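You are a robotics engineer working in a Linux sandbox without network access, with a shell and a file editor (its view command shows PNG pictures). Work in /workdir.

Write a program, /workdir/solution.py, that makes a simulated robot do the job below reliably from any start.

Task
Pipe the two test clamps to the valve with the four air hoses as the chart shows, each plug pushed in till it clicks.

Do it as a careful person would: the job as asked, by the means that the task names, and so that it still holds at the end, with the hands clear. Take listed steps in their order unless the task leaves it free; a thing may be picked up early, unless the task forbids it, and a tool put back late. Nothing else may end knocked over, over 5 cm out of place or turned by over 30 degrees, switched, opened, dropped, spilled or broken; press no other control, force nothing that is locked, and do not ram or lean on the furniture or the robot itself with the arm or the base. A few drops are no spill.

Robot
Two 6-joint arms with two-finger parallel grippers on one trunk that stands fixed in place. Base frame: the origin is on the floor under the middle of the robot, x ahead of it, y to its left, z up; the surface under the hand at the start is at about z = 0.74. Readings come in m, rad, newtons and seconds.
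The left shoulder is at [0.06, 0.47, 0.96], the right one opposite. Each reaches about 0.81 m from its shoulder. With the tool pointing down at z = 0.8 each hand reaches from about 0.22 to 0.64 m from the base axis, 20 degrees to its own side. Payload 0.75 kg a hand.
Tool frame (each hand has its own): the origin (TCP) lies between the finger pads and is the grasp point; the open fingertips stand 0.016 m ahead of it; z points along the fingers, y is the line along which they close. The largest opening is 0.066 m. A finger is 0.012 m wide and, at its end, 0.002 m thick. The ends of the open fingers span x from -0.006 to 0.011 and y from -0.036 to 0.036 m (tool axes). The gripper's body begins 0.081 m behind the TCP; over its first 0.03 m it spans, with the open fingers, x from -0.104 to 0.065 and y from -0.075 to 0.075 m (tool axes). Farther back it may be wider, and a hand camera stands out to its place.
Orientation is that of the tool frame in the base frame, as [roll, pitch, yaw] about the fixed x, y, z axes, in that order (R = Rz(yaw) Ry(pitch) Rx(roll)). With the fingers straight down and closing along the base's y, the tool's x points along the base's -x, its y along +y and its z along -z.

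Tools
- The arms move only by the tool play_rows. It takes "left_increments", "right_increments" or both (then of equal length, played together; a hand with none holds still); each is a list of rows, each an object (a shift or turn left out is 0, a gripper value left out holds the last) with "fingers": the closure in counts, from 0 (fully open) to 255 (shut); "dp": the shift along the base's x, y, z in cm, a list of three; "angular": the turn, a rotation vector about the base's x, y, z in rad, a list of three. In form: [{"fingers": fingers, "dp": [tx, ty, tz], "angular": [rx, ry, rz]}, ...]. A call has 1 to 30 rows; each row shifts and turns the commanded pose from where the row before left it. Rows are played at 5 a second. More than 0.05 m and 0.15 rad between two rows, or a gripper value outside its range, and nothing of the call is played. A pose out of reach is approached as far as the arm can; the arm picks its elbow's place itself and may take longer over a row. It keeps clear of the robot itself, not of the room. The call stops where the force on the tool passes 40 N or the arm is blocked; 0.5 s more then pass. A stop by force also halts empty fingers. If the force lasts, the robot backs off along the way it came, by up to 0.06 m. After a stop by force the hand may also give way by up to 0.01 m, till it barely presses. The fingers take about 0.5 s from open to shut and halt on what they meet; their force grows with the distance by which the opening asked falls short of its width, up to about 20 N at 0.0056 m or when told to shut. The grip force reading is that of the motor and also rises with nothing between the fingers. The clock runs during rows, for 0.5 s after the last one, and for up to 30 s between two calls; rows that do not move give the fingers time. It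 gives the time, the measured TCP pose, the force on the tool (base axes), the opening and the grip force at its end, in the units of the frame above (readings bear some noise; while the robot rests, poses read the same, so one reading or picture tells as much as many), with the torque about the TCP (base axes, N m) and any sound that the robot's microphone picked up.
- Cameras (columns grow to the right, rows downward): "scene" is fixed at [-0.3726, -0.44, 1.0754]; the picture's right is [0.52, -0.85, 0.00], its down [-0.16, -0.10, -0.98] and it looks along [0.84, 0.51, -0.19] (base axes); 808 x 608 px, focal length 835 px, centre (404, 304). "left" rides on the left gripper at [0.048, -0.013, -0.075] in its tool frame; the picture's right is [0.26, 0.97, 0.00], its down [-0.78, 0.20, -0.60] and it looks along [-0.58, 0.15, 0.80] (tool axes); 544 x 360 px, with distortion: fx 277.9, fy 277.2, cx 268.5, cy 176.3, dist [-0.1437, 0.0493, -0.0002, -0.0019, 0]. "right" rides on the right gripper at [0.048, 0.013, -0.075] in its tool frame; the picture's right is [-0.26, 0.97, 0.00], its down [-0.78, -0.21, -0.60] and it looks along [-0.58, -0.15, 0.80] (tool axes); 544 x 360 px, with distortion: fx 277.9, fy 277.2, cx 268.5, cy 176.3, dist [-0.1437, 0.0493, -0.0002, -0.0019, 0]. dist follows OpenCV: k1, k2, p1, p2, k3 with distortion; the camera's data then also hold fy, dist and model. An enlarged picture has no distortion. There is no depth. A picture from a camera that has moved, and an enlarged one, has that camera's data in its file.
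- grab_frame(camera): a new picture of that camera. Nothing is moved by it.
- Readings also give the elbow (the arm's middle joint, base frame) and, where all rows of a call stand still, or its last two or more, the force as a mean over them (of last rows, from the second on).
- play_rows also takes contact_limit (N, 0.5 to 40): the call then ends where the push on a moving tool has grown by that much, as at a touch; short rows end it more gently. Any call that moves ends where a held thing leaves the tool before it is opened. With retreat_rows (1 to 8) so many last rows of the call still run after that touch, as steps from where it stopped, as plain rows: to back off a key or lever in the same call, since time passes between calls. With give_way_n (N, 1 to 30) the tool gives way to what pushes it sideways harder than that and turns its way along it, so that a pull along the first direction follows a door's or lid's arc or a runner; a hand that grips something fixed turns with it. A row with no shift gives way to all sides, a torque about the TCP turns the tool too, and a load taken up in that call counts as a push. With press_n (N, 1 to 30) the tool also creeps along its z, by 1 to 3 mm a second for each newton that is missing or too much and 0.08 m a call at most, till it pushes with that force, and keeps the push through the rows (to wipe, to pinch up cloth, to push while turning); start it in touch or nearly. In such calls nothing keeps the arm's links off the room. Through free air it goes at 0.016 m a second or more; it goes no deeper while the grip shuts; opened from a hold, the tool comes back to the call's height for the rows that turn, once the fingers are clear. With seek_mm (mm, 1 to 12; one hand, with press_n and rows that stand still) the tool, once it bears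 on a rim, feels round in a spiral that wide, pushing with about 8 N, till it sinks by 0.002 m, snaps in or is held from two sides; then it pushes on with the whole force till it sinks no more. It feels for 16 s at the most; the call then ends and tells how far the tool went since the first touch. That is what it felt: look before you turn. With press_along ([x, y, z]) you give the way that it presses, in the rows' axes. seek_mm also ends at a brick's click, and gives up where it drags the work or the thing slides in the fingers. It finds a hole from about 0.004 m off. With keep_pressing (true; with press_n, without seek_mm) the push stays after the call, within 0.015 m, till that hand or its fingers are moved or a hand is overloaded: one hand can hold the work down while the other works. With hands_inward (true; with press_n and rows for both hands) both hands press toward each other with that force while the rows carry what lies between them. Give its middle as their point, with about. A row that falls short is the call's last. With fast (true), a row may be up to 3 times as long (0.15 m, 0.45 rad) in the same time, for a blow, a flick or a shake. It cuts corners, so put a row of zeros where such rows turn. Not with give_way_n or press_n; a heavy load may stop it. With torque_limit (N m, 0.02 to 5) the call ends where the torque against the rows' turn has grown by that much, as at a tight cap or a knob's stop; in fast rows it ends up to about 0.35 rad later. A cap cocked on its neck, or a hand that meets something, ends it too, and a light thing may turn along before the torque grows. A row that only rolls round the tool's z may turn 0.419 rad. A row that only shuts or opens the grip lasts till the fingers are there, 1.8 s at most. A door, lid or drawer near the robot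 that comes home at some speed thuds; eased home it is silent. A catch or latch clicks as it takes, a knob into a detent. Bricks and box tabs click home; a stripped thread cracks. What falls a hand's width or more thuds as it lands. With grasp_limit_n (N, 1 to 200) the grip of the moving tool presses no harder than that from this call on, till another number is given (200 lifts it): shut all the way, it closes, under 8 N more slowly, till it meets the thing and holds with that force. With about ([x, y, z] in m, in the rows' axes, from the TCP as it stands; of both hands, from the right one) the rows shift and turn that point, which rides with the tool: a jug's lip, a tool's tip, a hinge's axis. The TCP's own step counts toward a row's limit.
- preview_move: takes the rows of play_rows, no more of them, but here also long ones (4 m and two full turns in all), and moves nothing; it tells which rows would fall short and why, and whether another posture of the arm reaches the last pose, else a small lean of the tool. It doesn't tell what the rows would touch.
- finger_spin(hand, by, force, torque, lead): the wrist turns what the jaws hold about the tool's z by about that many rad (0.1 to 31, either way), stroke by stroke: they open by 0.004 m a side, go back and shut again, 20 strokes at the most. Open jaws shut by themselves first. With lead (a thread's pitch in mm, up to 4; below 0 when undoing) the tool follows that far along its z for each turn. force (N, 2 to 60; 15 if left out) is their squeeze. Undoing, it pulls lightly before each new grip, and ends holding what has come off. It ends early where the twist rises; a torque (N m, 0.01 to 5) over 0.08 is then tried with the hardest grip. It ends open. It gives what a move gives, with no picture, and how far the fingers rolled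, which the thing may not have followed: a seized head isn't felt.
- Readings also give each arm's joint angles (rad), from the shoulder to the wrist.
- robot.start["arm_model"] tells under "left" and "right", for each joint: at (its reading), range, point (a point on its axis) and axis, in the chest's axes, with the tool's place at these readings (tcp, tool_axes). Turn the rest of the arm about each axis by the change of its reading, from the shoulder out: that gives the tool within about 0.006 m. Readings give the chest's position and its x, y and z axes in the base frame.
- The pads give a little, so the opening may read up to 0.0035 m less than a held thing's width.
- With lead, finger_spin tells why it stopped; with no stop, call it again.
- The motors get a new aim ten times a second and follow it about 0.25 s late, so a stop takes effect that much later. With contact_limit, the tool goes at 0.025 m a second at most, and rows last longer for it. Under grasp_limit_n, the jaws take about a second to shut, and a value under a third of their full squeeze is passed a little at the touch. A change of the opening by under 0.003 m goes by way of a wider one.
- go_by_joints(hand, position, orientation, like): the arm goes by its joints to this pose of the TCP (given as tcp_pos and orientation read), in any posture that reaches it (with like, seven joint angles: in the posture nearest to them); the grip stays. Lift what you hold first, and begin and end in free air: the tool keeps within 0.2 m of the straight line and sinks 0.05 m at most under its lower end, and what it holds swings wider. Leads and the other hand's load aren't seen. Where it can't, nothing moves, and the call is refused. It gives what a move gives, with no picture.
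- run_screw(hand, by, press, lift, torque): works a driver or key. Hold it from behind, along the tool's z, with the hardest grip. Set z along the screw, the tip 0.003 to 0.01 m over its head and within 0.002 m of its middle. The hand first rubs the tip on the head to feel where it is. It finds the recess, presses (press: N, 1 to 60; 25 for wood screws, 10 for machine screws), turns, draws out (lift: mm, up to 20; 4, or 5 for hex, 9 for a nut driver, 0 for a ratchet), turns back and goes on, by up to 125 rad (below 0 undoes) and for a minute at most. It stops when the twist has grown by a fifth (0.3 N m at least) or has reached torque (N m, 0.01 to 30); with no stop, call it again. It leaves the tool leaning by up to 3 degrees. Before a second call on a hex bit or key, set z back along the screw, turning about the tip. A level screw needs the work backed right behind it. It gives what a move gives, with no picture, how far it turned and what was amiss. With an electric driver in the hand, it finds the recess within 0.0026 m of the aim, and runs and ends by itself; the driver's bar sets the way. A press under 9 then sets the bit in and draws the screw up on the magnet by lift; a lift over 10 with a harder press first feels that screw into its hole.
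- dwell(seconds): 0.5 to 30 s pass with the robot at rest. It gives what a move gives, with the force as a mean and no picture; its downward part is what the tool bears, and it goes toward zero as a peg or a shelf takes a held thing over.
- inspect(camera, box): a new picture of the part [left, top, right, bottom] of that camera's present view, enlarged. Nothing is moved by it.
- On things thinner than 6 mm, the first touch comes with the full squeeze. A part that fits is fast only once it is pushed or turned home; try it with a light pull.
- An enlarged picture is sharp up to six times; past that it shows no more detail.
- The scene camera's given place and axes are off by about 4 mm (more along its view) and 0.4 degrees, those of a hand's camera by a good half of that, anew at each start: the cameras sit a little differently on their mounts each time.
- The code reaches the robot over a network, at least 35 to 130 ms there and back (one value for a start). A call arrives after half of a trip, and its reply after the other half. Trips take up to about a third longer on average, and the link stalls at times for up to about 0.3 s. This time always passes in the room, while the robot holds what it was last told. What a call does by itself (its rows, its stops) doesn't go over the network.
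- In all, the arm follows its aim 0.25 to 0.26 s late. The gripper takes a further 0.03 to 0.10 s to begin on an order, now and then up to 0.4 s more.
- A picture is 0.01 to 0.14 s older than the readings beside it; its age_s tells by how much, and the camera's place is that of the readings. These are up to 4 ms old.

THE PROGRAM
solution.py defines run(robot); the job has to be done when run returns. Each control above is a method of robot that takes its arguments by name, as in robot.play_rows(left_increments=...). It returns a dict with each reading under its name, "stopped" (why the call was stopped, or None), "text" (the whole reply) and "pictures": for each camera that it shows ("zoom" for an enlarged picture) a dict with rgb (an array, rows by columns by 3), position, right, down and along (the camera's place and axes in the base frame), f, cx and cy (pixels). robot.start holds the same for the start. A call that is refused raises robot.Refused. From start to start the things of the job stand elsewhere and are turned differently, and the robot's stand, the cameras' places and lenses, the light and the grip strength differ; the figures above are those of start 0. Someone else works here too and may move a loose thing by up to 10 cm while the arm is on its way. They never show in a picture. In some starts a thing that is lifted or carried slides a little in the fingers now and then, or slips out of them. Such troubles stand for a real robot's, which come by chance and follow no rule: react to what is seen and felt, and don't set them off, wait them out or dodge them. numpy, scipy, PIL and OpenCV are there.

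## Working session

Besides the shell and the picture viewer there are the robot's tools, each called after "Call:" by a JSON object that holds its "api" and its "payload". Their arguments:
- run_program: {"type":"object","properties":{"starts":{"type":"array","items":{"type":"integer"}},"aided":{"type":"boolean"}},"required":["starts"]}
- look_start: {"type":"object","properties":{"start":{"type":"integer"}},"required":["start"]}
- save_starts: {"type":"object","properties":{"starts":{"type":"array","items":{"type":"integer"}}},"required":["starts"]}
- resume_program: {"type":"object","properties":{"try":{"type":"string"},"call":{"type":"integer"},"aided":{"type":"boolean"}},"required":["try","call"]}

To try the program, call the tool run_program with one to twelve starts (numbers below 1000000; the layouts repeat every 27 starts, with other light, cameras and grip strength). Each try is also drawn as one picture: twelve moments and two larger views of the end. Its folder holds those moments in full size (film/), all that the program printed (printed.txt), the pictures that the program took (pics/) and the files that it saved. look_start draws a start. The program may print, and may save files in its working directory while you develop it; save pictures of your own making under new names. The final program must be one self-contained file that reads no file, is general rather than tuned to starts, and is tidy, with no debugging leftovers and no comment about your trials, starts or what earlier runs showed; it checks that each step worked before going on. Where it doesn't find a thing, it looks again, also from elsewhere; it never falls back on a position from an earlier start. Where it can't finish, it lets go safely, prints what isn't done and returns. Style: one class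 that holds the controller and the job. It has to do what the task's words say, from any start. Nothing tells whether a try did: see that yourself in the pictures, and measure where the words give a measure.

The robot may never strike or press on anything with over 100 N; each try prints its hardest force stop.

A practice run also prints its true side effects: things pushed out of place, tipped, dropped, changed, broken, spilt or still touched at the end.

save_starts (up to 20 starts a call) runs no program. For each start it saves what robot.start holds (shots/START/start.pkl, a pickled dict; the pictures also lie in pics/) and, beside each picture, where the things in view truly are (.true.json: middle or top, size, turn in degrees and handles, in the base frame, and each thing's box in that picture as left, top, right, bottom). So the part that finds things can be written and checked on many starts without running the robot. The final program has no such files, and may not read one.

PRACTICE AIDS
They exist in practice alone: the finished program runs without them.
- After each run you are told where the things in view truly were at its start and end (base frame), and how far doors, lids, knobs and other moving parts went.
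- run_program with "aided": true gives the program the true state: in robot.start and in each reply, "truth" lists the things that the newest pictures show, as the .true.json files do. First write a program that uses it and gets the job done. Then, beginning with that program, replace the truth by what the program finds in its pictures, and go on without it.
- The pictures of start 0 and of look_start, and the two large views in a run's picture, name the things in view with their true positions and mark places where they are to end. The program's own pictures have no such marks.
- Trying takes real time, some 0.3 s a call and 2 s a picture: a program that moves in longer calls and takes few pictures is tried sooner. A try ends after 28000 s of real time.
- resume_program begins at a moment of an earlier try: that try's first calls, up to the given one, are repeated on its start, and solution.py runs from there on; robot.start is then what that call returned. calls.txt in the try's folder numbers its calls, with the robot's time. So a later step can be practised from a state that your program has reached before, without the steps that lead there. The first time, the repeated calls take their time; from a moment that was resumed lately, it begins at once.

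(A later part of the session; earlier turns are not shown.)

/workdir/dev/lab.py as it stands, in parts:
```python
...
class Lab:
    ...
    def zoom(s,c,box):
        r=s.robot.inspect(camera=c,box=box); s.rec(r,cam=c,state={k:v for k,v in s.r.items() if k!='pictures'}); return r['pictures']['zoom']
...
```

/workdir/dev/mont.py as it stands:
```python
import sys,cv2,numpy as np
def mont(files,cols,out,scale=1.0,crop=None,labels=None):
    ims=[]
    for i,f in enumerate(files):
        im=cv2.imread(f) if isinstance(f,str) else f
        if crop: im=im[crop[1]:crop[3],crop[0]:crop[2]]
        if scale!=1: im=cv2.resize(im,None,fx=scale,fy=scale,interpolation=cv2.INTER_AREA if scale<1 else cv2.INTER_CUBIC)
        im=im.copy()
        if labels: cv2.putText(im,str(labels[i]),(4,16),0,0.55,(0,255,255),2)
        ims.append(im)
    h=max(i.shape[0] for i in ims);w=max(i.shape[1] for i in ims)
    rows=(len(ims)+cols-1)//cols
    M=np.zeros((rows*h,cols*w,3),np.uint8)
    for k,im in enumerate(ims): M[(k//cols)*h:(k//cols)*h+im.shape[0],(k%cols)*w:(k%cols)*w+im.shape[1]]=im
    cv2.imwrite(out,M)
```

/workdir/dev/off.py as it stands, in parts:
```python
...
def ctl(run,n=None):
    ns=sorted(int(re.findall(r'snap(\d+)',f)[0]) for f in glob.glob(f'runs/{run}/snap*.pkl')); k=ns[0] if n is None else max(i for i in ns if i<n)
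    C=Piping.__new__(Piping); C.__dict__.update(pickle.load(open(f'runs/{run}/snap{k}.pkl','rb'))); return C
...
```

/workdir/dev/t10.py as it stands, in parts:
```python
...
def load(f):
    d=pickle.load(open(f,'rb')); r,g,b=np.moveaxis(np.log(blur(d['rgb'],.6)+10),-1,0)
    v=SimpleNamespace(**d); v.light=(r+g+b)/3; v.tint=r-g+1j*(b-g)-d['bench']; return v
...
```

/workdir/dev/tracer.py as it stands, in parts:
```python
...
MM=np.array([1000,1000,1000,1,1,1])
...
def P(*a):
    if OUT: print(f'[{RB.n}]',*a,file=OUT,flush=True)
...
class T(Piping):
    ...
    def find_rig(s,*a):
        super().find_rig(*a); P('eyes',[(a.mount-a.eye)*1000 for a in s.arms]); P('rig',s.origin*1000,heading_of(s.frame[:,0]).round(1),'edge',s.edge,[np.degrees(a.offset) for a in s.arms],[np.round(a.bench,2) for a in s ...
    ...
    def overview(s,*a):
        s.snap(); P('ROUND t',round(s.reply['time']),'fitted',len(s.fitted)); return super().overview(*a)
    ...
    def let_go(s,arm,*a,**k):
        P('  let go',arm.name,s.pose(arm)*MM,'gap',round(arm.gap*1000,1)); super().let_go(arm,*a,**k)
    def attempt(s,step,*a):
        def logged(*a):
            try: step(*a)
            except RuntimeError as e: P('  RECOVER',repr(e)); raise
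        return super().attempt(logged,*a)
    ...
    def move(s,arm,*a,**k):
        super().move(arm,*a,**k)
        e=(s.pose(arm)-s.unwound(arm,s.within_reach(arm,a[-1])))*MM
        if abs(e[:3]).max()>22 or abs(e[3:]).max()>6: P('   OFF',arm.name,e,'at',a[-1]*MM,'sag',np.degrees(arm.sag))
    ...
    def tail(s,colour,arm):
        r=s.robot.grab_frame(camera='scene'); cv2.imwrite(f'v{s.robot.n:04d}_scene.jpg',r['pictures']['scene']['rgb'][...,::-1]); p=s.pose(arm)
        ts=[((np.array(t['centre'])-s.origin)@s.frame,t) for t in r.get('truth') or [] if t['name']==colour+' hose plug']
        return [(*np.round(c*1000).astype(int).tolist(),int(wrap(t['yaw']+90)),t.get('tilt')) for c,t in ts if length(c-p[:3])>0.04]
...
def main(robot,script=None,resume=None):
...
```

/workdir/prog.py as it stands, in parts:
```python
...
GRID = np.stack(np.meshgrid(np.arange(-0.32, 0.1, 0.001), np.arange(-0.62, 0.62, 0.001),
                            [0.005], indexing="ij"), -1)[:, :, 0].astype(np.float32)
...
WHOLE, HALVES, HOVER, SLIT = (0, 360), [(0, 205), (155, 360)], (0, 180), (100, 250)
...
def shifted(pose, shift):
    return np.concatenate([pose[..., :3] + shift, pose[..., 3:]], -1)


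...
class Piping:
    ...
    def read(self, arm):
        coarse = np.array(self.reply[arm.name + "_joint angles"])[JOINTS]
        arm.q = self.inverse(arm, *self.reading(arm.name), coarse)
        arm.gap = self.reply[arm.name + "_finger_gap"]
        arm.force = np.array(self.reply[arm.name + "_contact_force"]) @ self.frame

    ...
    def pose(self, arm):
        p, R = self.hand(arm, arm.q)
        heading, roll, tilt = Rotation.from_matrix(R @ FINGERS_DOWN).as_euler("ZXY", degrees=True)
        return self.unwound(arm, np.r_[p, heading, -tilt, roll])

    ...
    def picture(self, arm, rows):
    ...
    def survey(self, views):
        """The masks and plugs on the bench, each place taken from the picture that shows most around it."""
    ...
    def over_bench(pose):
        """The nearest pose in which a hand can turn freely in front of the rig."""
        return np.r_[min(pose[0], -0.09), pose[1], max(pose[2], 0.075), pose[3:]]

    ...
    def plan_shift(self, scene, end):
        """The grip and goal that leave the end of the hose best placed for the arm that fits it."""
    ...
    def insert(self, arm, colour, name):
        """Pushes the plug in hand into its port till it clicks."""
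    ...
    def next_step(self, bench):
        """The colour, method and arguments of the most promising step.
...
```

Call:
{"api": "run_program", "payload": {"starts": [43,47,48,56,57,60]}}

```text
start 43: the program ran to its end; ended at 626 s after 490 calls; force stops 0; side effects: none; picture: runs/054_start43/film.png
truly, at the start (base frame, m): blue air hose middle [0.385, 0.062, 0.743]; blue hose plug middle [0.371, 0.298, 0.747], turned 2.0 degrees; blue hose plug middle [0.417, -0.173, 0.747], turned -177.0 degrees; black air hose middle [0.354, -0.083, 0.743]; black hose plug middle [0.34, 0.154, 0.747], turned 5.0 degrees; black hose plug middle [0.385, -0.319, 0.747], turned -172.0 degrees; green air hose middle [0.315, 0.016, 0.743]; green hose plug middle [0.319, 0.254, 0.747], turned 1.0 degrees; green hose plug middle [0.323, -0.222, 0.747], turned -180.0 degrees; red air hose middle [0.375, -0.022, 0.745]; red hose plug middle [0.336, 0.212, 0.747], turned 15.0 degrees; red hose plug middle [0.393, -0.259, 0.747], turned 180.0 degrees
truly, at the end (base frame, m): blue air hose middle [0.351, 0.172, 0.76]; blue hose plug middle [0.471, 0.085, 0.78], turned -90.0 degrees; blue hose plug middle [0.471, 0.265, 0.78], turned -90.0 degrees; black air hose middle [0.35, 0.12, 0.763]; black hose plug middle [0.471, 0.035, 0.779], turned -90.0 degrees; black hose plug middle [0.471, 0.205, 0.78], turned -90.0 degrees; green air hose middle [0.356, -0.129, 0.766]; green hose plug middle [0.471, -0.245, 0.78], turned -90.0 degrees; green hose plug middle [0.471, -0.015, 0.78], turned -90.0 degrees; red air hose middle [0.348, -0.125, 0.76]; red hose plug middle [0.471, -0.185, 0.78], turned -89.0 degrees; red hose plug middle [0.471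, -0.065, 0.78], turned -91.0 degrees
All eight plugs have clicked in.

start 47: the program ran to its end; ended at 644 s after 572 calls; force stops 0; side effects: rig green a on the floor; rig green b on the floor; picture: runs/054_start47/film.png
truly, at the start (base frame, m): blue air hose middle [0.468, 0.041, 0.743]; blue hose plug middle [0.474, 0.279, 0.747], turned 0.0 degrees; blue hose plug middle [0.473, -0.197, 0.747], turned 180.0 degrees; black air hose middle [0.511, -0.128, 0.743]; black hose plug middle [0.508, 0.11, 0.747], turned 2.0 degrees; black hose plug middle [0.525, -0.366, 0.747], turned -178.0 degrees; green air hose middle [0.383, 0.128, 0.743]; green hose plug middle [0.424, 0.363, 0.747], turned -8.0 degrees; green hose plug middle [0.354, -0.108, 0.747], turned 172.0 degrees; red air hose middle [0.376, -0.121, 0.743]; red hose plug middle [0.393, 0.116, 0.747], turned -3.0 degrees; red hose plug middle [0.37, -0.359, 0.747], turned 177.0 degrees
truly, at the end (base frame, m): blue air hose middle [0.401, 0.174, 0.76]; blue hose plug middle [0.521, 0.085, 0.78], turned -90.0 degrees; blue hose plug middle [0.521, 0.265, 0.78], turned -90.0 degrees; black air hose middle [0.399, 0.119, 0.761]; black hose plug middle [0.521, 0.035, 0.779], turned -90.0 degrees; black hose plug middle [0.521, 0.205, 0.779], turned -90.0 degrees; green air hose middle [0.285, -0.331, 0.007]; green hose plug middle [0.102, -0.318, 0.008], turned -66.0 degrees; red air hose middle [0.398, -0.123, 0.76]; red hose plug middle [0.521, -0.185, 0.78], turned -90.0 degrees; red hose plug middle [0.521, -0.065, 0.78], turned -90.0 degrees
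Setback: no loose hose is in sight.
Setback: no loose hose is in sight.
Setback: no loose hose is in sight.
Setback: no loose hose is in sight.
Setback: no loose hose is in sight.
Setback: no loose hose is in sight.
Setback: no loose hose is in sight.
Setback: no loose hose is in sight.
Setback: no loose hose is in sight.
Setback: no loose hose is in sight.
Setback: no loose hose is in sight.
Setback: no loose hose is in sight.
Setback: no loose hose is in sight.
Setback: no loose hose is in sight.
Setback: no loose hose is in sight.
Setback: no loose hose is in sight.
Setback: no loose hose is in sight.
Setback: no loose hose is in sight.
Setback: no loose hose is in sight.
Setback: no loose hose is in sight.
Setback: no loose hose is in sight.
Setback: no loose hose is in sight.
Not done: green into A2, green into BELT OPEN.

start 48: the program ran to its end; ended at 672 s after 518 calls; force stops 0; side effects: none; picture: runs/054_start48/film.png
truly, at the start (base frame, m): blue air hose middle [0.352, 0.058, 0.745]; blue hose plug middle [0.328, 0.294, 0.748], turned 6.0 degrees; blue hose plug middle [0.415, -0.169, 0.748], turned -157.0 degrees; black air hose middle [0.352, 0.201, 0.748]; black hose plug middle [0.455, 0.416, 0.748], turned 150.0 degrees; black hose plug middle [0.243, -0.011, 0.748], turned -26.0 degrees; green air hose middle [0.377, 0.063, 0.748]; green hose plug middle [0.41, 0.298, 0.748], turned -11.0 degrees; green hose plug middle [0.373, -0.174, 0.748], turned -179.0 degrees; red air hose middle [0.351, -0.127, 0.743]; red hose plug middle [0.42, 0.101, 0.747], turned -15.0 degrees; red hose plug middle [0.312, -0.36, 0.747], turned 175.0 degrees
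truly, at the end (base frame, m): blue air hose middle [0.299, 0.174, 0.765]; blue hose plug middle [0.421, 0.085, 0.78], turned -90.0 degrees; blue hose plug middle [0.421, 0.265, 0.78], turned -89.0 degrees; black air hose middle [0.3, 0.12, 0.765]; black hose plug middle [0.421, 0.035, 0.78], turned 90.0 degrees; black hose plug middle [0.421, 0.205, 0.779], turned 87.0 degrees; green air hose middle [0.307, -0.128, 0.76]; green hose plug middle [0.421, -0.245, 0.78], turned -90.0 degrees; green hose plug middle [0.421, -0.015, 0.78], turned -90.0 degrees; red air hose middle [0.298, -0.125, 0.761]; red hose plug middle [0.421, -0.185, 0.78], turned -90.0 degrees; red hose plug middle [0.421, -0.065, 0.78], turned -90.0 degrees
All eight plugs have clicked in.

start 56: the program ran to its end; ended at 659 s after 530 calls; force stops 0; side effects: none; picture: runs/054_start56/film.png
truly, at the start (base frame, m): blue air hose middle [0.46, -0.048, 0.743]; blue hose plug middle [0.462, 0.19, 0.747], turned 1.0 degrees; blue hose plug middle [0.468, -0.286, 0.747], turned -179.0 degrees; black air hose middle [0.403, -0.021, 0.743]; black hose plug middle [0.416, 0.217, 0.747], turned -2.0 degrees; black hose plug middle [0.403, -0.259, 0.747], turned 178.0 degrees; green air hose middle [0.365, 0.105, 0.743]; green hose plug middle [0.382, 0.342, 0.747], turned -3.0 degrees; green hose plug middle [0.359, -0.133, 0.747], turned 177.0 degrees; red air hose middle [0.322, -0.042, 0.743]; red hose plug middle [0.331, 0.196, 0.747], turned -1.0 degrees; red hose plug middle [0.324, -0.28, 0.747], turned 179.0 degrees
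truly, at the end (base frame, m): blue air hose middle [0.401, 0.175, 0.76]; blue hose plug middle [0.521, 0.085, 0.78], turned -90.0 degrees; blue hose plug middle [0.521, 0.265, 0.78], turned -91.0 degrees; black air hose middle [0.4, 0.12, 0.762]; black hose plug middle [0.521, 0.035, 0.779], turned -90.0 degrees; black hose plug middle [0.521, 0.205, 0.78], turned -90.0 degrees; green air hose middle [0.404, -0.129, 0.768]; green hose plug middle [0.521, -0.245, 0.78], turned -92.0 degrees; green hose plug middle [0.521, -0.015, 0.78], turned -91.0 degrees; red air hose middle [0.398, -0.129, 0.759]; red hose plug middle [0.521, -0.185, 0.78], turned -89.0 degrees; red hose plug middle [0.521, -0.065, 0.779], turned -90.0 degrees
All eight plugs have clicked in.

start 57: the program ran to its end; ended at 646 s after 512 calls; force stops 0; side effects: none; picture: runs/054_start57/film.png
truly, at the start (base frame, m): blue air hose middle [0.451, 0.098, 0.743]; blue hose plug middle [0.453, 0.336, 0.747], turned 1.0 degrees; blue hose plug middle [0.46, -0.14, 0.747], turned -179.0 degrees; black air hose middle [0.434, -0.096, 0.743]; black hose plug middle [0.421, 0.142, 0.747], turned 4.0 degrees; black hose plug middle [0.458, -0.333, 0.747], turned -176.0 degrees; green air hose middle [0.492, 0.038, 0.743]; green hose plug middle [0.504, 0.276, 0.747], turned -2.0 degrees; green hose plug middle [0.491, -0.2, 0.747], turned 178.0 degrees; red air hose middle [0.317, -0.069, 0.743]; red hose plug middle [0.311, 0.169, 0.747], turned 3.0 degrees; red hose plug middle [0.334, -0.307, 0.747], turned -177.0 degrees
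truly, at the end (base frame, m): blue air hose middle [0.401, 0.175, 0.76]; blue hose plug middle [0.521, 0.085, 0.78], turned -90.0 degrees; blue hose plug middle [0.52, 0.265, 0.78], turned -91.0 degrees; black air hose middle [0.4, 0.119, 0.763]; black hose plug middle [0.521, 0.035, 0.78], turned -90.0 degrees; black hose plug middle [0.521, 0.205, 0.78], turned -90.0 degrees; green air hose middle [0.406, -0.129, 0.759]; green hose plug middle [0.52, -0.245, 0.78], turned -90.0 degrees; green hose plug middle [0.521, -0.015, 0.78], turned -89.0 degrees; red air hose middle [0.398, -0.123, 0.761]; red hose plug middle [0.521, -0.185, 0.78], turned -90.0 degrees; red hose plug middle [0.521, -0.065, 0.78], turned -90.0 degrees
All eight plugs have clicked in.

start 60: the program ran to its end; ended at 663 s after 546 calls; force stops 0; side effects: none; picture: runs/054_start60/film.png
truly, at the start (base frame, m): blue air hose middle [0.483, 0.057, 0.743]; blue hose plug middle [0.476, 0.295, 0.747], turned 0.0 degrees; blue hose plug middle [0.485, -0.18, 0.747], turned 170.0 degrees; black air hose middle [0.437, -0.036, 0.746]; black hose plug middle [0.516, 0.187, 0.748], turned 151.0 degrees; black hose plug middle [0.398, -0.271, 0.748], turned -1.0 degrees; green air hose middle [0.361, 0.162, 0.743]; green hose plug middle [0.354, 0.4, 0.747], turned 3.0 degrees; green hose plug middle [0.381, -0.075, 0.747], turned -177.0 degrees; red air hose middle [0.313, 0.026, 0.743]; red hose plug middle [0.323, 0.263, 0.747], turned -1.0 degrees; red hose plug middle [0.313, -0.212, 0.747], turned 179.0 degrees
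truly, at the end (base frame, m): blue air hose middle [0.4, 0.224, 0.763]; blue hose plug middle [0.521, 0.135, 0.78], turned -90.0 degrees; blue hose plug middle [0.521, 0.315, 0.78], turned -90.0 degrees; black air hose middle [0.4, 0.17, 0.759]; black hose plug middle [0.521, 0.085, 0.779], turned -90.0 degrees; black hose plug middle [0.521, 0.255, 0.78], turned -91.0 degrees; green air hose middle [0.406, -0.082, 0.765]; green hose plug middle [0.521, -0.195, 0.78], turned -89.0 degrees; green hose plug middle [0.521, 0.035, 0.78], turned -89.0 degrees; red air hose middle [0.398, -0.075, 0.759]; red hose plug middle [0.521, -0.136, 0.78], turned -89.0 degrees; red hose plug middle [0.521, -0.015, 0.78], turned -90.0 degrees
All eight plugs have clicked in.
```

View /workdir/runs/054_start47/film.png

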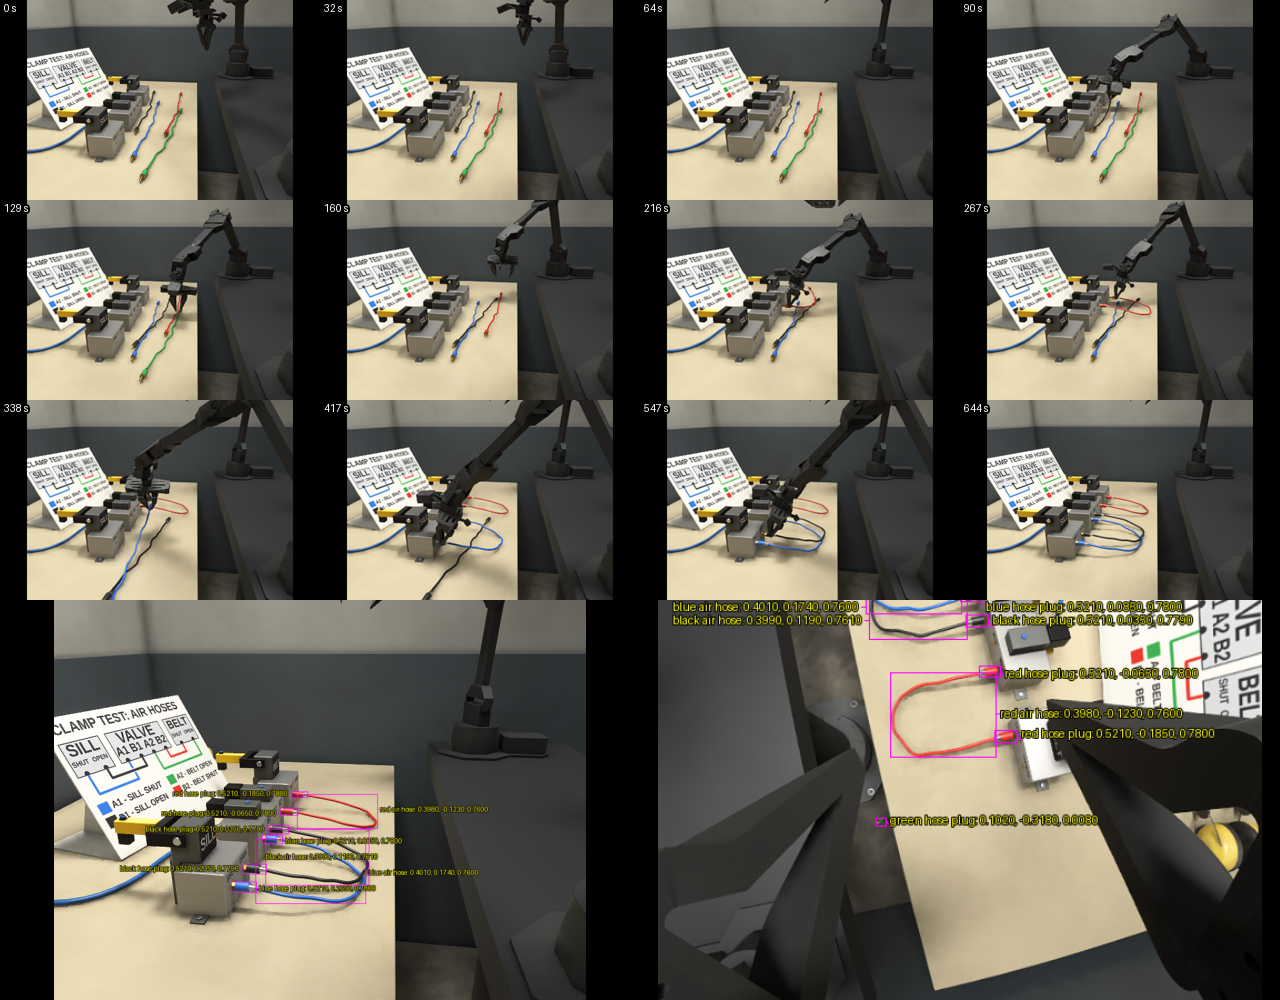

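```bash
cd /workdir; ls runs/054_start47 runs/054_start47/pics | head -40; ls runs/054_start47/pics | wc -l; grep -n -i "thud\|heard" runs/054_start47/calls.txt | head -20; sed -n 1,5p runs/054_start47/calls.txt
```

```text
runs/054_start47:
calls.txt
film
film.png
pics
printed.txt
solution.py

runs/054_start47/pics:
000_left.json
000_left.png
000_right.json
000_right.png
000_scene.json
000_scene.png
003_zoom.json
003_zoom.png
007_zoom.json
007_zoom.png
010_zoom.json
010_zoom.png
012_zoom.json
012_zoom.png
014_zoom.json
014_zoom.png
017_zoom.json
017_zoom.png
019_zoom.json
019_zoom.png
024_zoom.json
024_zoom.png
028_zoom.json
028_zoom.png
031_zoom.json
031_zoom.png
033_zoom.json
033_zoom.png
036_zoom.json
036_zoom.png
038_zoom.json
322
1 1.1 s play_rows
2 4.1 s play_rows
3 4.2 s inspect
4 9.3 s play_rows
5 10.3 s play_rows
```

```bash
cd /workdir; cat > solution.py <<'E'
import sys; sys.path[:0]=['/workdir','/workdir/dev']
import tracer
def script(C):
    C.find_rig(0)
    for i in range(2): C.attempt(C.do_step,0)
    C.overview(0)
def run(robot): tracer.main(robot,script)
E
cat dev/lg.py dev/vm.py dev/t19.py dev/off.py
```

```text
import sys,glob,re
# compact log: lg.py run [from to] [v]
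for run in sorted(glob.glob('/workdir/runs/'+sys.argv[1]+'*' if '_' not in sys.argv[1] else '/workdir/runs/'+sys.argv[1])):
    print('==',run.split('/')[-1]); a,b=(int(sys.argv[2]),int(sys.argv[3])) if len(sys.argv)>3 else (0,99999); verbose='v' in sys.argv[2:]; last=None; n=0
    for l in open(run+'/out.txt'):
        m=re.match(r'\[(\d+)\]',l); n=int(m.group(1)) if m else n
        if not a<=n<=b: continue
        l=re.sub(r' +',' ',l.rstrip().replace('array(','').replace('np.complex64','')).replace('[ ','[').replace(' ]',']').replace('. ',' ').replace('.]',']').replace(']),','],').replace('.,',',')
        if not verbose:
            if re.match(r'\[\d+\] \[',l): last=l; continue
            if ' scene ' in l or 'down in' in l: continue
            if last and ('HEARD' in l or 'pushed' in l): print(last); last=None
        print(l[:200])
import sys,glob,os; sys.path.insert(0,'/workdir/dev')
from mont import mont
import cv2
# vm.py run pattern [slice] cols width
run=sys.argv[1]; run=sorted(glob.glob('/workdir/runs/'+run+'*'))[-1]
fs=sorted(glob.glob(run+'/'+sys.argv[2]))
sel=eval('fs'+sys.argv[3]) if sys.argv[3].startswith('[') else [f for f in fs if ''.join(c for c in os.path.basename(f) if c.isdigit()).lstrip('0') in sys.argv[3].split(',')]
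cols=int(sys.argv[4]); w=int(sys.argv[5]); ims=[]
for f in sel:
    im=cv2.imread(f); k=w/im.shape[1]; ims.append(cv2.resize(im,None,fx=k,fy=k,interpolation=cv2.INTER_AREA))
mont(ims,cols,'/workdir/tmp/p1.png',1,None,[os.path.basename(f)[:-4] for f in sel])
from off import *
from mont import mont
BG={'blue':(255,80,0),'black':(0,0,0),'green':(0,170,0),'red':(0,0,255),'brass':(0,200,255)}
def px(p): return (int((p[1]-GRID[0,0,1])*1000),int((p[0]-GRID[0,0,0])*1000))
ims=[]
for a in sys.argv[1:]:
    run,_,n=a.partition(':'); C,vs=bench(run,int(n) if n else None); C.edge=-.25; B=C.survey(vs); r=C.next_step(B)
    im=np.full(GRID.shape,150,np.uint8); im[np.any([v.seen for v in vs],0)]=255
    for k in B.masks: im[B.masks[k]]=BG[k]
    if r[1].__name__=='shift':
        g,goal=C.plan_shift(*r[2:]); print(a,r[0],'end',r[3]*1000,g.arm.name,g.pose*[1e3,1e3,1e3,1,1,1],round(g.cost,1),'->',goal*[1e3,1e3,1e3,1,1,1])
        cv2.arrowedLine(im,px(g.pose),px(goal),(0,120,255),2,tipLength=.05)
    else: g=r[2]; print(a,r[0],'plug_in',g.pose*[1e3,1e3,1e3,1,1,1],round(g.cost,1))
    cv2.circle(im,px(g.pose),16,(0,120,255),2); im=im[::-1,::-1][40:360,100:1140].copy(); cv2.putText(im,a,(5,25),0,.8,(0,255,255),2); ims.append(im)
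mont(ims,2,'tmp/p1.png',.68)
"""offline: rebuild controller + views from a run"""
import sys,glob,pickle,re; sys.path[:0]=['/workdir','/workdir/dev']
from prog import *
from t10 import load
np.set_printoptions(precision=1,suppress=True,linewidth=200)
def ctl(run,n=None):
    ns=sorted(int(re.findall(r'snap(\d+)',f)[0]) for f in glob.glob(f'runs/{run}/snap*.pkl')); k=ns[0] if n is None else max(i for i in ns if i<n)
    C=Piping.__new__(Piping); C.__dict__.update(pickle.load(open(f'runs/{run}/snap{k}.pkl','rb'))); return C
def view(C,run,n):
    v=load(f'runs/{run}/view{n:04d}.pkl'); v.arm=C.arms[v.arm=='right']; return C.locate(v)
def bench(run,n=None):
    n=n or int(sorted(glob.glob(f'runs/{run}/v*_top.png'))[0][-12:-8]); C=ctl(run,n)
    return C,[view(C,run,j) for j in range(n-3,n+1)]
```

Call:
{"api": "run_program", "payload": {"starts": [47], "aided": true}}

```text
start 47: the program ran to its end; ended at 197 s after 136 calls; force stops 0; side effects: none; picture: runs/055_start47/film.png
truly, at the start (base frame, m): blue air hose middle [0.468, 0.041, 0.743]; blue hose plug middle [0.474, 0.279, 0.747], turned 0.0 degrees; blue hose plug middle [0.473, -0.197, 0.747], turned 180.0 degrees; black air hose middle [0.511, -0.128, 0.743]; black hose plug middle [0.508, 0.11, 0.747], turned 2.0 degrees; black hose plug middle [0.525, -0.366, 0.747], turned -178.0 degrees; green air hose middle [0.383, 0.128, 0.743]; green hose plug middle [0.424, 0.363, 0.747], turned -8.0 degrees; green hose plug middle [0.354, -0.108, 0.747], turned 172.0 degrees; red air hose middle [0.376, -0.121, 0.743]; red hose plug middle [0.393, 0.116, 0.747], turned -3.0 degrees; red hose plug middle [0.37, -0.359, 0.747], turned 177.0 degrees
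truly, at the end (base frame, m): blue air hose middle [0.467, 0.041, 0.743]; blue hose plug middle [0.474, 0.279, 0.748], turned 0.0 degrees; blue hose plug middle [0.473, -0.197, 0.748], turned 180.0 degrees; black air hose middle [0.434, -0.027, 0.745]; black hose plug middle [0.485, 0.205, 0.748], turned -10.0 degrees; black hose plug middle [0.38, -0.259, 0.748], turned 162.0 degrees; green air hose middle [0.384, 0.128, 0.743]; green hose plug middle [0.423, 0.363, 0.747], turned -9.0 degrees; green hose plug middle [0.354, -0.109, 0.747], turned 171.0 degrees; red air hose middle [0.43, -0.228, 0.753]; red hose plug middle [0.485, -0.446, 0.748], turned -150.0 degrees; red hose plug middle [0.521, -0.065, 0.78], turned -90.0 degrees
fitted 1
```

```bash
cd /workdir; python3 dev/lg.py 055_start47 0 200 | head -30; awk '$2>105 && $2<165' runs/054_start47/calls.txt | tr '\n' ';' | sed 's/play_rows/p/g; s/ s / /g'; python3 - <<'E'
import sys,glob,cv2; sys.path.insert(0,'dev')
from mont import mont
fs=sorted(glob.glob('runs/054_start47/pics/*zoom.png')); print([f[-12:-9] for f in fs[:40]])
E
```

```text
== 055_start47
[3] tips share 0.37
[20] tips share 0.36
[34] eyes [[1.8, 0.7, -1], [1 , -0.7, 2.8])]
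[34] rig [526.9 12.6 739.1] 0.4 edge -0.2505 [[-1.2, 0.2, -0.2, 1.5, 3.1, -0.7], [2 , -0 , 0.3, -3.2, -0.9, -2.4])] [(0.04-0.16j), (0.06-0.17j)]
[34] ROUND t 63 fitted 0
[38] ATTEMPT shift ['black']
[38] end [-19 90 7.5]
[38] tow plan right r 0.0033 [-39.8 -146.7 17.2 88.9 0 -10] open 16 cost 1.44 -> [-100 -50 21.2 90 0 0] 0.1
[38] take right 0.0033 [-39.8 -146.7 17.2 88.9 0 -10] cost 1.44
[43] close [-35.4 -151.1 18.2 98.8 -20 -10] open 16 cost 1.94
[45] close [-35.2 -151 18.2 100 -20 -10] open 16 cost 1.94
[58] taken err [-0.3 -0.9 1 0 -0.1 0.1] gap 4.9 grip 31.1
[60] let go right [-102.7 -51.7 23.5 89.7 -0.5 0.3] gap 4.9
[63] ROUND t 100 fitted 0
[70] under blue {'black'}
[70] ATTEMPT plug_in ['red', 'B2']
[70] take right 0.0075 [-164.9 -360.8 17 -92 25 0] cost 0.0
[74] close [-159.9 -361.1 17 -92.8 25 0] open 25 cost 0.0
[86] taken err [2.5 2.2 4 -0 -0.3 0.5] gap 13.5 grip 31.1
[94] shot laid [('blue', -51, 267, 9, 90), ('blue', -55, -209, 9, -90), ('black', -41, 194, 9, 79), ('black', -148, -271, 9, -107), ('green', -102, 351, 8, 81), ('green', -174, -120, 8, -99), ('red', 
[96] tail fine
[101] held [2.7 0.3 10.9 20.7 -0] port [0.6 -72.9 41] pose [-62.2 -75.2 51.8 -0.1 25 0.4] gap 13.5 share 0.54
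[105] held [2.5 0.3 11.2 18.8 0.6] port [0.9 -73 40.9] pose [-49.4 -72.7 53.1 -0.1 20.4 -0.2] gap 13.5 share 0.60
[110] push from [-3.9 0.4 -0.4 -0.1 -0.2 -0.1] mouth [-32.3 -73.1 53.4 0 18.8 0] F [-7 -6.8 1.4]
[123] [11.9 0.4 0.3 0.3 0.2 0.6] F [-15.7 0.8 -2.7] gap 13.5 tip [12.5 0.5 0 1]
[124] HEARD heard: snap
[126] [13.3 0.7 0.4 0.2 0.2 0.5] F [0.2 0.9 2.4] gap 13.5 tip [14.5 0 0 0]
[126] pushed True 13.5 bias [0 0.5 1]
[126] let go right [-19 -72.4 53.8 0.2 19 0.5] gap 13.5
64 106.4 p;65 108.6 p;66 109.7 p;67 109.8 inspect;68 109.9 inspect;69 110.0 inspect;70 110.1 inspect;71 122.1 p;72 123.8 p;73 124.8 p;74 126.0 p;75 126.1 inspect;76 127.3 p;77 128.1 p;78 128.9 p;79 129.6 p;80 130.4 p;81 131.2 p;82 132.0 p;83 132.8 p;84 133.6 p;85 134.4 p;86 135.3 p;87 136.3 p;88 140.1 p;89 141.7 p;90 142.7 p;91 143.7 p;92 145.2 p;93 151.9 p;94 154.0 p;95 155.2 p;96 155.3 inspect;97 155.3 inspect;98 155.4 inspect;99 155.5 inspect;100 160.3 p;101 161.3 p;102 162.7 p;103 162.7 inspect;104 164.3 p;['003', '007', '010', '012', '014', '017', '019', '024', '028', '031', '033', '036', '038', '041', '044', '045', '046', '047', '053', '056', '082', '083', '084', '085', '091', '116', '117', '118', '119', '124', '148', '153', '157', '184', '185', '186', '188', '192', '210', '215']
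```

```bash
cd /workdir; python3 - <<'E'
import sys,glob,cv2; sys.path.insert(0,'dev')
from mont import mont
ims=[cv2.imread(f'runs/054_start47/pics/{n:03d}_zoom.png') for n in (84,85,91,118,119,117)]
mont([cv2.resize(i,(544,360)) for i in ims],3,'tmp/p1.png',0.8)
E
cat runs/054_start47/pics/091_zoom.json | tr -d ' \n' | head -c 600; ls runs/054_start47/film
```

```text
{"position":[0.3475,-0.1066,0.8807],"right":[-0.886,0.4589,0.0672],"down":[0.4062,0.6977,0.5901],"along":[0.2239,0.5501,-0.8045],"f":505.8,"cx":263.1,"cy":351.2,"age_s":0.054}00_0s.png
01_32s.png
02_64s.png
03_90s.png
04_129s.png
05_160s.png
06_216s.png
07_267s.png
08_338s.png
09_417s.png
10_547s.png
11_644s.png
```

View /workdir/tmp/p1.png

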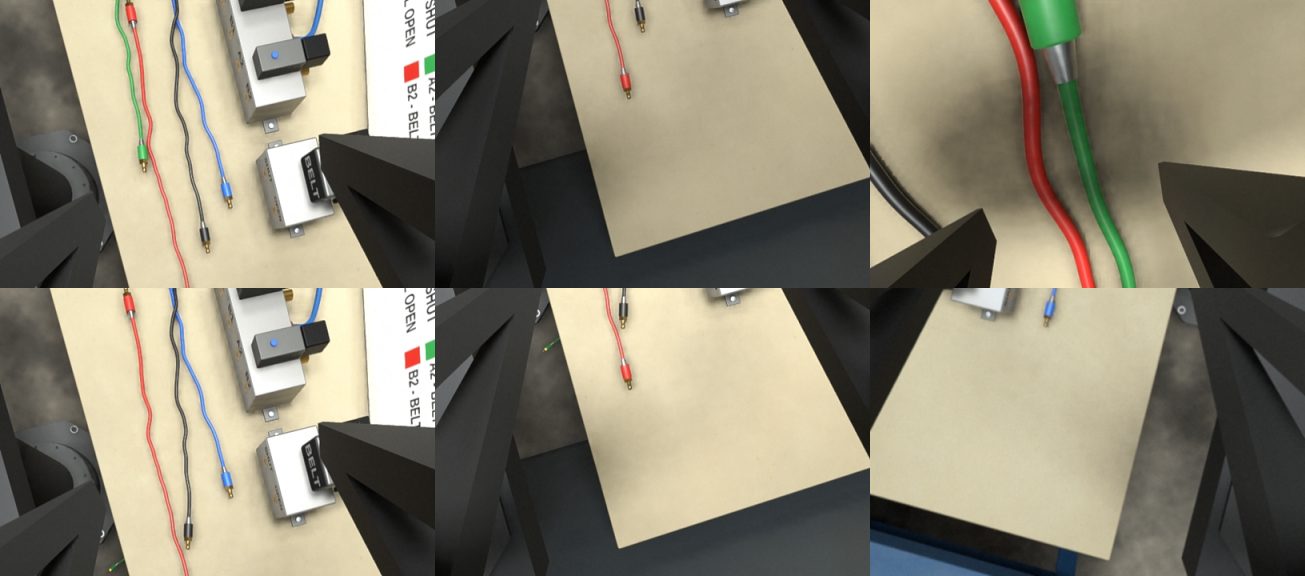

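```bash
cd /workdir; cat > dev/t22.py <<'E'
"""offline plan from a plain run's pictures: t22.py plainrun firstpic tracedrun"""
from off import *
import json
from mont import mont
BG={'blue':(255,80,0),'black':(0,0,0),'green':(0,170,0),'red':(0,0,255),'brass':(0,200,255)}
def px(p): return (int((p[1]-GRID[0,0,1])*1000),int((p[0]-GRID[0,0,0])*1000))
def plain(run,first,traced):
    C=ctl(traced); vs=[]
    for k in range(4):
        d=json.load(open(f'runs/{run}/pics/{first+k:03d}_zoom.json')); d={k:np.array(v) if isinstance(v,list) else v for k,v in d.items()}
        d['rgb']=cv2.imread(f'runs/{run}/pics/{first+k:03d}_zoom.png')[...,::-1]
        C.robot=SimpleNamespace(inspect=lambda **kw:{'text':'','pictures':{'zoom':d}})
        vs.append(C.picture(C.arms[k//2],HALVES[k%2]))
    return C,vs
if __name__=='__main__':
    C,vs=plain(sys.argv[1],int(sys.argv[2]),sys.argv[3]); C.tries['black']=1; B=C.survey(vs); r=C.next_step(B)
    im=np.full(GRID.shape,150,np.uint8); im[np.any([v.seen for v in vs],0)]=255
    for k in B.masks: im[B.masks[k]]=BG[k]
    if r[1].__name__=='shift':
        g,goal=C.plan_shift(*r[2:]); print(r[0],'end',r[3]*1000,g.arm.name,g.pose*[1e3,1e3,1e3,1,1,1],round(g.cost,1),'->',goal*[1e3,1e3,1e3,1,1,1])
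        cv2.arrowedLine(im,px(g.pose),px(goal),(0,120,255),2,tipLength=.05)
    else: g=r[2]; print(r[0],'plug_in',g.pose*[1e3,1e3,1e3,1,1,1],round(g.cost,1))
    cv2.circle(im,px(g.pose),16,(0,120,255),2); cv2.imwrite('tmp/p1.png',im[::-1,::-1][40:380,100:1140])
E
python3 dev/t22.py 054_start47 82 055_start47
```

```text
green end [-174.  -118.     7.5] right [-166.   -63.6   16.    82.2    0.     0. ] 1.0 -> [ -80. -290.   20.   90.    0.    0.]
```

View /workdir/tmp/p1.png

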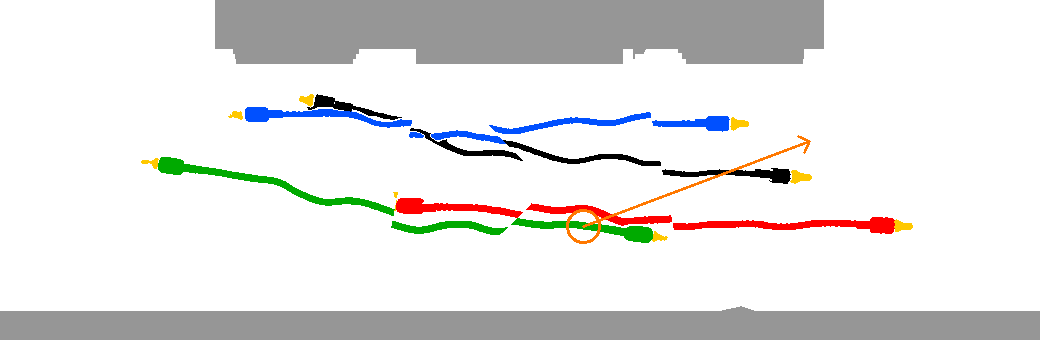

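```bash
cd /workdir; cat > solution.py <<'E'
import sys; sys.path[:0]=['/workdir','/workdir/dev']
import tracer
from tracer import *
def script(C):
    C.reply=C.robot.start
    for a in C.arms: C.read(a); a.aim=a.q+a.sag
    arm=C.arms[1]; p=C.pose(arm); tracer.P('start',p*MM,C.tail('green',arm))
    goal=np.array([-.08,-.29,.02,90,0,0]); lift=[0,0,.07]
    a=C.over_bench(shifted(p,[0,0,.03])); b=C.over_bench(shifted(goal,lift))
    for w in [a]+list(np.linspace(a,b,6)[1:])+[goal]:
        C.move(arm,w,pace=.018); tracer.P(C.pose(arm)*MM,C.tail('green',arm))
    C.let_go(arm); tracer.P(C.tail('green',arm))
def run(robot): tracer.main(robot,script,resume=("055_start47",63))
E
```

```text
(no output)
```

Call:
{"api": "resume_program", "payload": {"try": "054_start47", "call": 87, "aided": true}}

```text
start 47: the program ran to its end; ended at 150 s after 19 calls; force stops 0; side effects: none; picture: runs/056_start47/film.png
truly, at the start (base frame, m): blue air hose middle [0.468, 0.041, 0.743]; blue hose plug middle [0.474, 0.279, 0.747], turned 0.0 degrees; blue hose plug middle [0.473, -0.197, 0.747], turned 180.0 degrees; black air hose middle [0.511, -0.128, 0.743]; black hose plug middle [0.508, 0.11, 0.747], turned 2.0 degrees; black hose plug middle [0.525, -0.366, 0.747], turned -178.0 degrees; green air hose middle [0.383, 0.128, 0.743]; green hose plug middle [0.424, 0.363, 0.747], turned -8.0 degrees; green hose plug middle [0.354, -0.108, 0.747], turned 172.0 degrees; red air hose middle [0.376, -0.121, 0.743]; red hose plug middle [0.393, 0.116, 0.747], turned -3.0 degrees; red hose plug middle [0.37, -0.359, 0.747], turned 177.0 degrees
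truly, at the end (base frame, m): blue air hose middle [0.468, 0.041, 0.743]; blue hose plug middle [0.474, 0.279, 0.748], turned 0.0 degrees; blue hose plug middle [0.473, -0.197, 0.748], turned 180.0 degrees; black air hose middle [0.442, -0.022, 0.745]; black hose plug middle [0.486, 0.212, 0.748], turned -10.0 degrees; black hose plug middle [0.42, -0.259, 0.748], turned 176.0 degrees; green air hose middle [0.384, -0.118, 0.747]; green hose plug middle [0.259, 0.081, 0.736], turned 59.0 degrees; green hose plug middle [0.459, -0.342, 0.748], turned -171.0 degrees; red air hose middle [0.376, -0.121, 0.743]; red hose plug middle [0.393, 0.116, 0.747], turned -3.0 degrees; red hose plug middle [0.37, -0.359, 0.747], turned 177.0 degrees; hose chart middle [0.85, -0.079, 0.873], turned -102.0 degrees
fitted 0
```

```bash
cd /workdir; cat runs/056_start47/out.txt | cut -c1-170; python3 dev/vm.py 056_start47 'v*scene.jpg' '[0:9]' 3 440
```

```text
[64] start [-167.3  -57.7   56.3   82.8    0.6   -0.1] [(-100, 348, 9, 82, 90), (-171, -120, 43, -98, 85)]
[66] [-162.8  -52.9   98.1   82.6    1.6   -1. ] [(-95, 345, 9, 80, 90), (-166, -114, 84, -102, 87)]
[68] [-152.7 -103.2   92.8   84.1    0.6   -0.2] [(-160, 300, 9, 92, 90), (-155, -166, 79, -101, 89)]
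[70] [-137.9 -149.6   92.3   85.7    0.5   -0.1] [(-205, 247, 9, 102, 90), (-139, -212, 79, -97, 89)]
[72] [-122.2 -196.6   91.2   87.1    0.2    0. ] [(-262, 179, -3, 151, 76), (-123, -260, 79, -94, 89)]
[74] [-106.2 -243.7   91.8   88.7    0.2    0.3] [(-263, 125, -4, 152, 74), (-106, -307, 80, -92, 88)]
[76] [ -90.8 -289.6   91.5   89.9    0.1    0.2] [(-265, 71, -4, 152, 74), (-90, -353, 80, -91, 89)]
[78] [ -83.6 -290.9   21.9   90.4    0.2    0.4] [(-269, 69, -2, 143, 77), (-82, -355, 10, -91, 86)]
[78]   let go right [ -83.6 -290.9   21.9   90.4    0.2    0.4] gap 4.6
[82] [(-268, 70, -3, 149, 76), (-70, -354, 9, -81, 90)]
[82] END fitted 0 t 149.4 real 31
```

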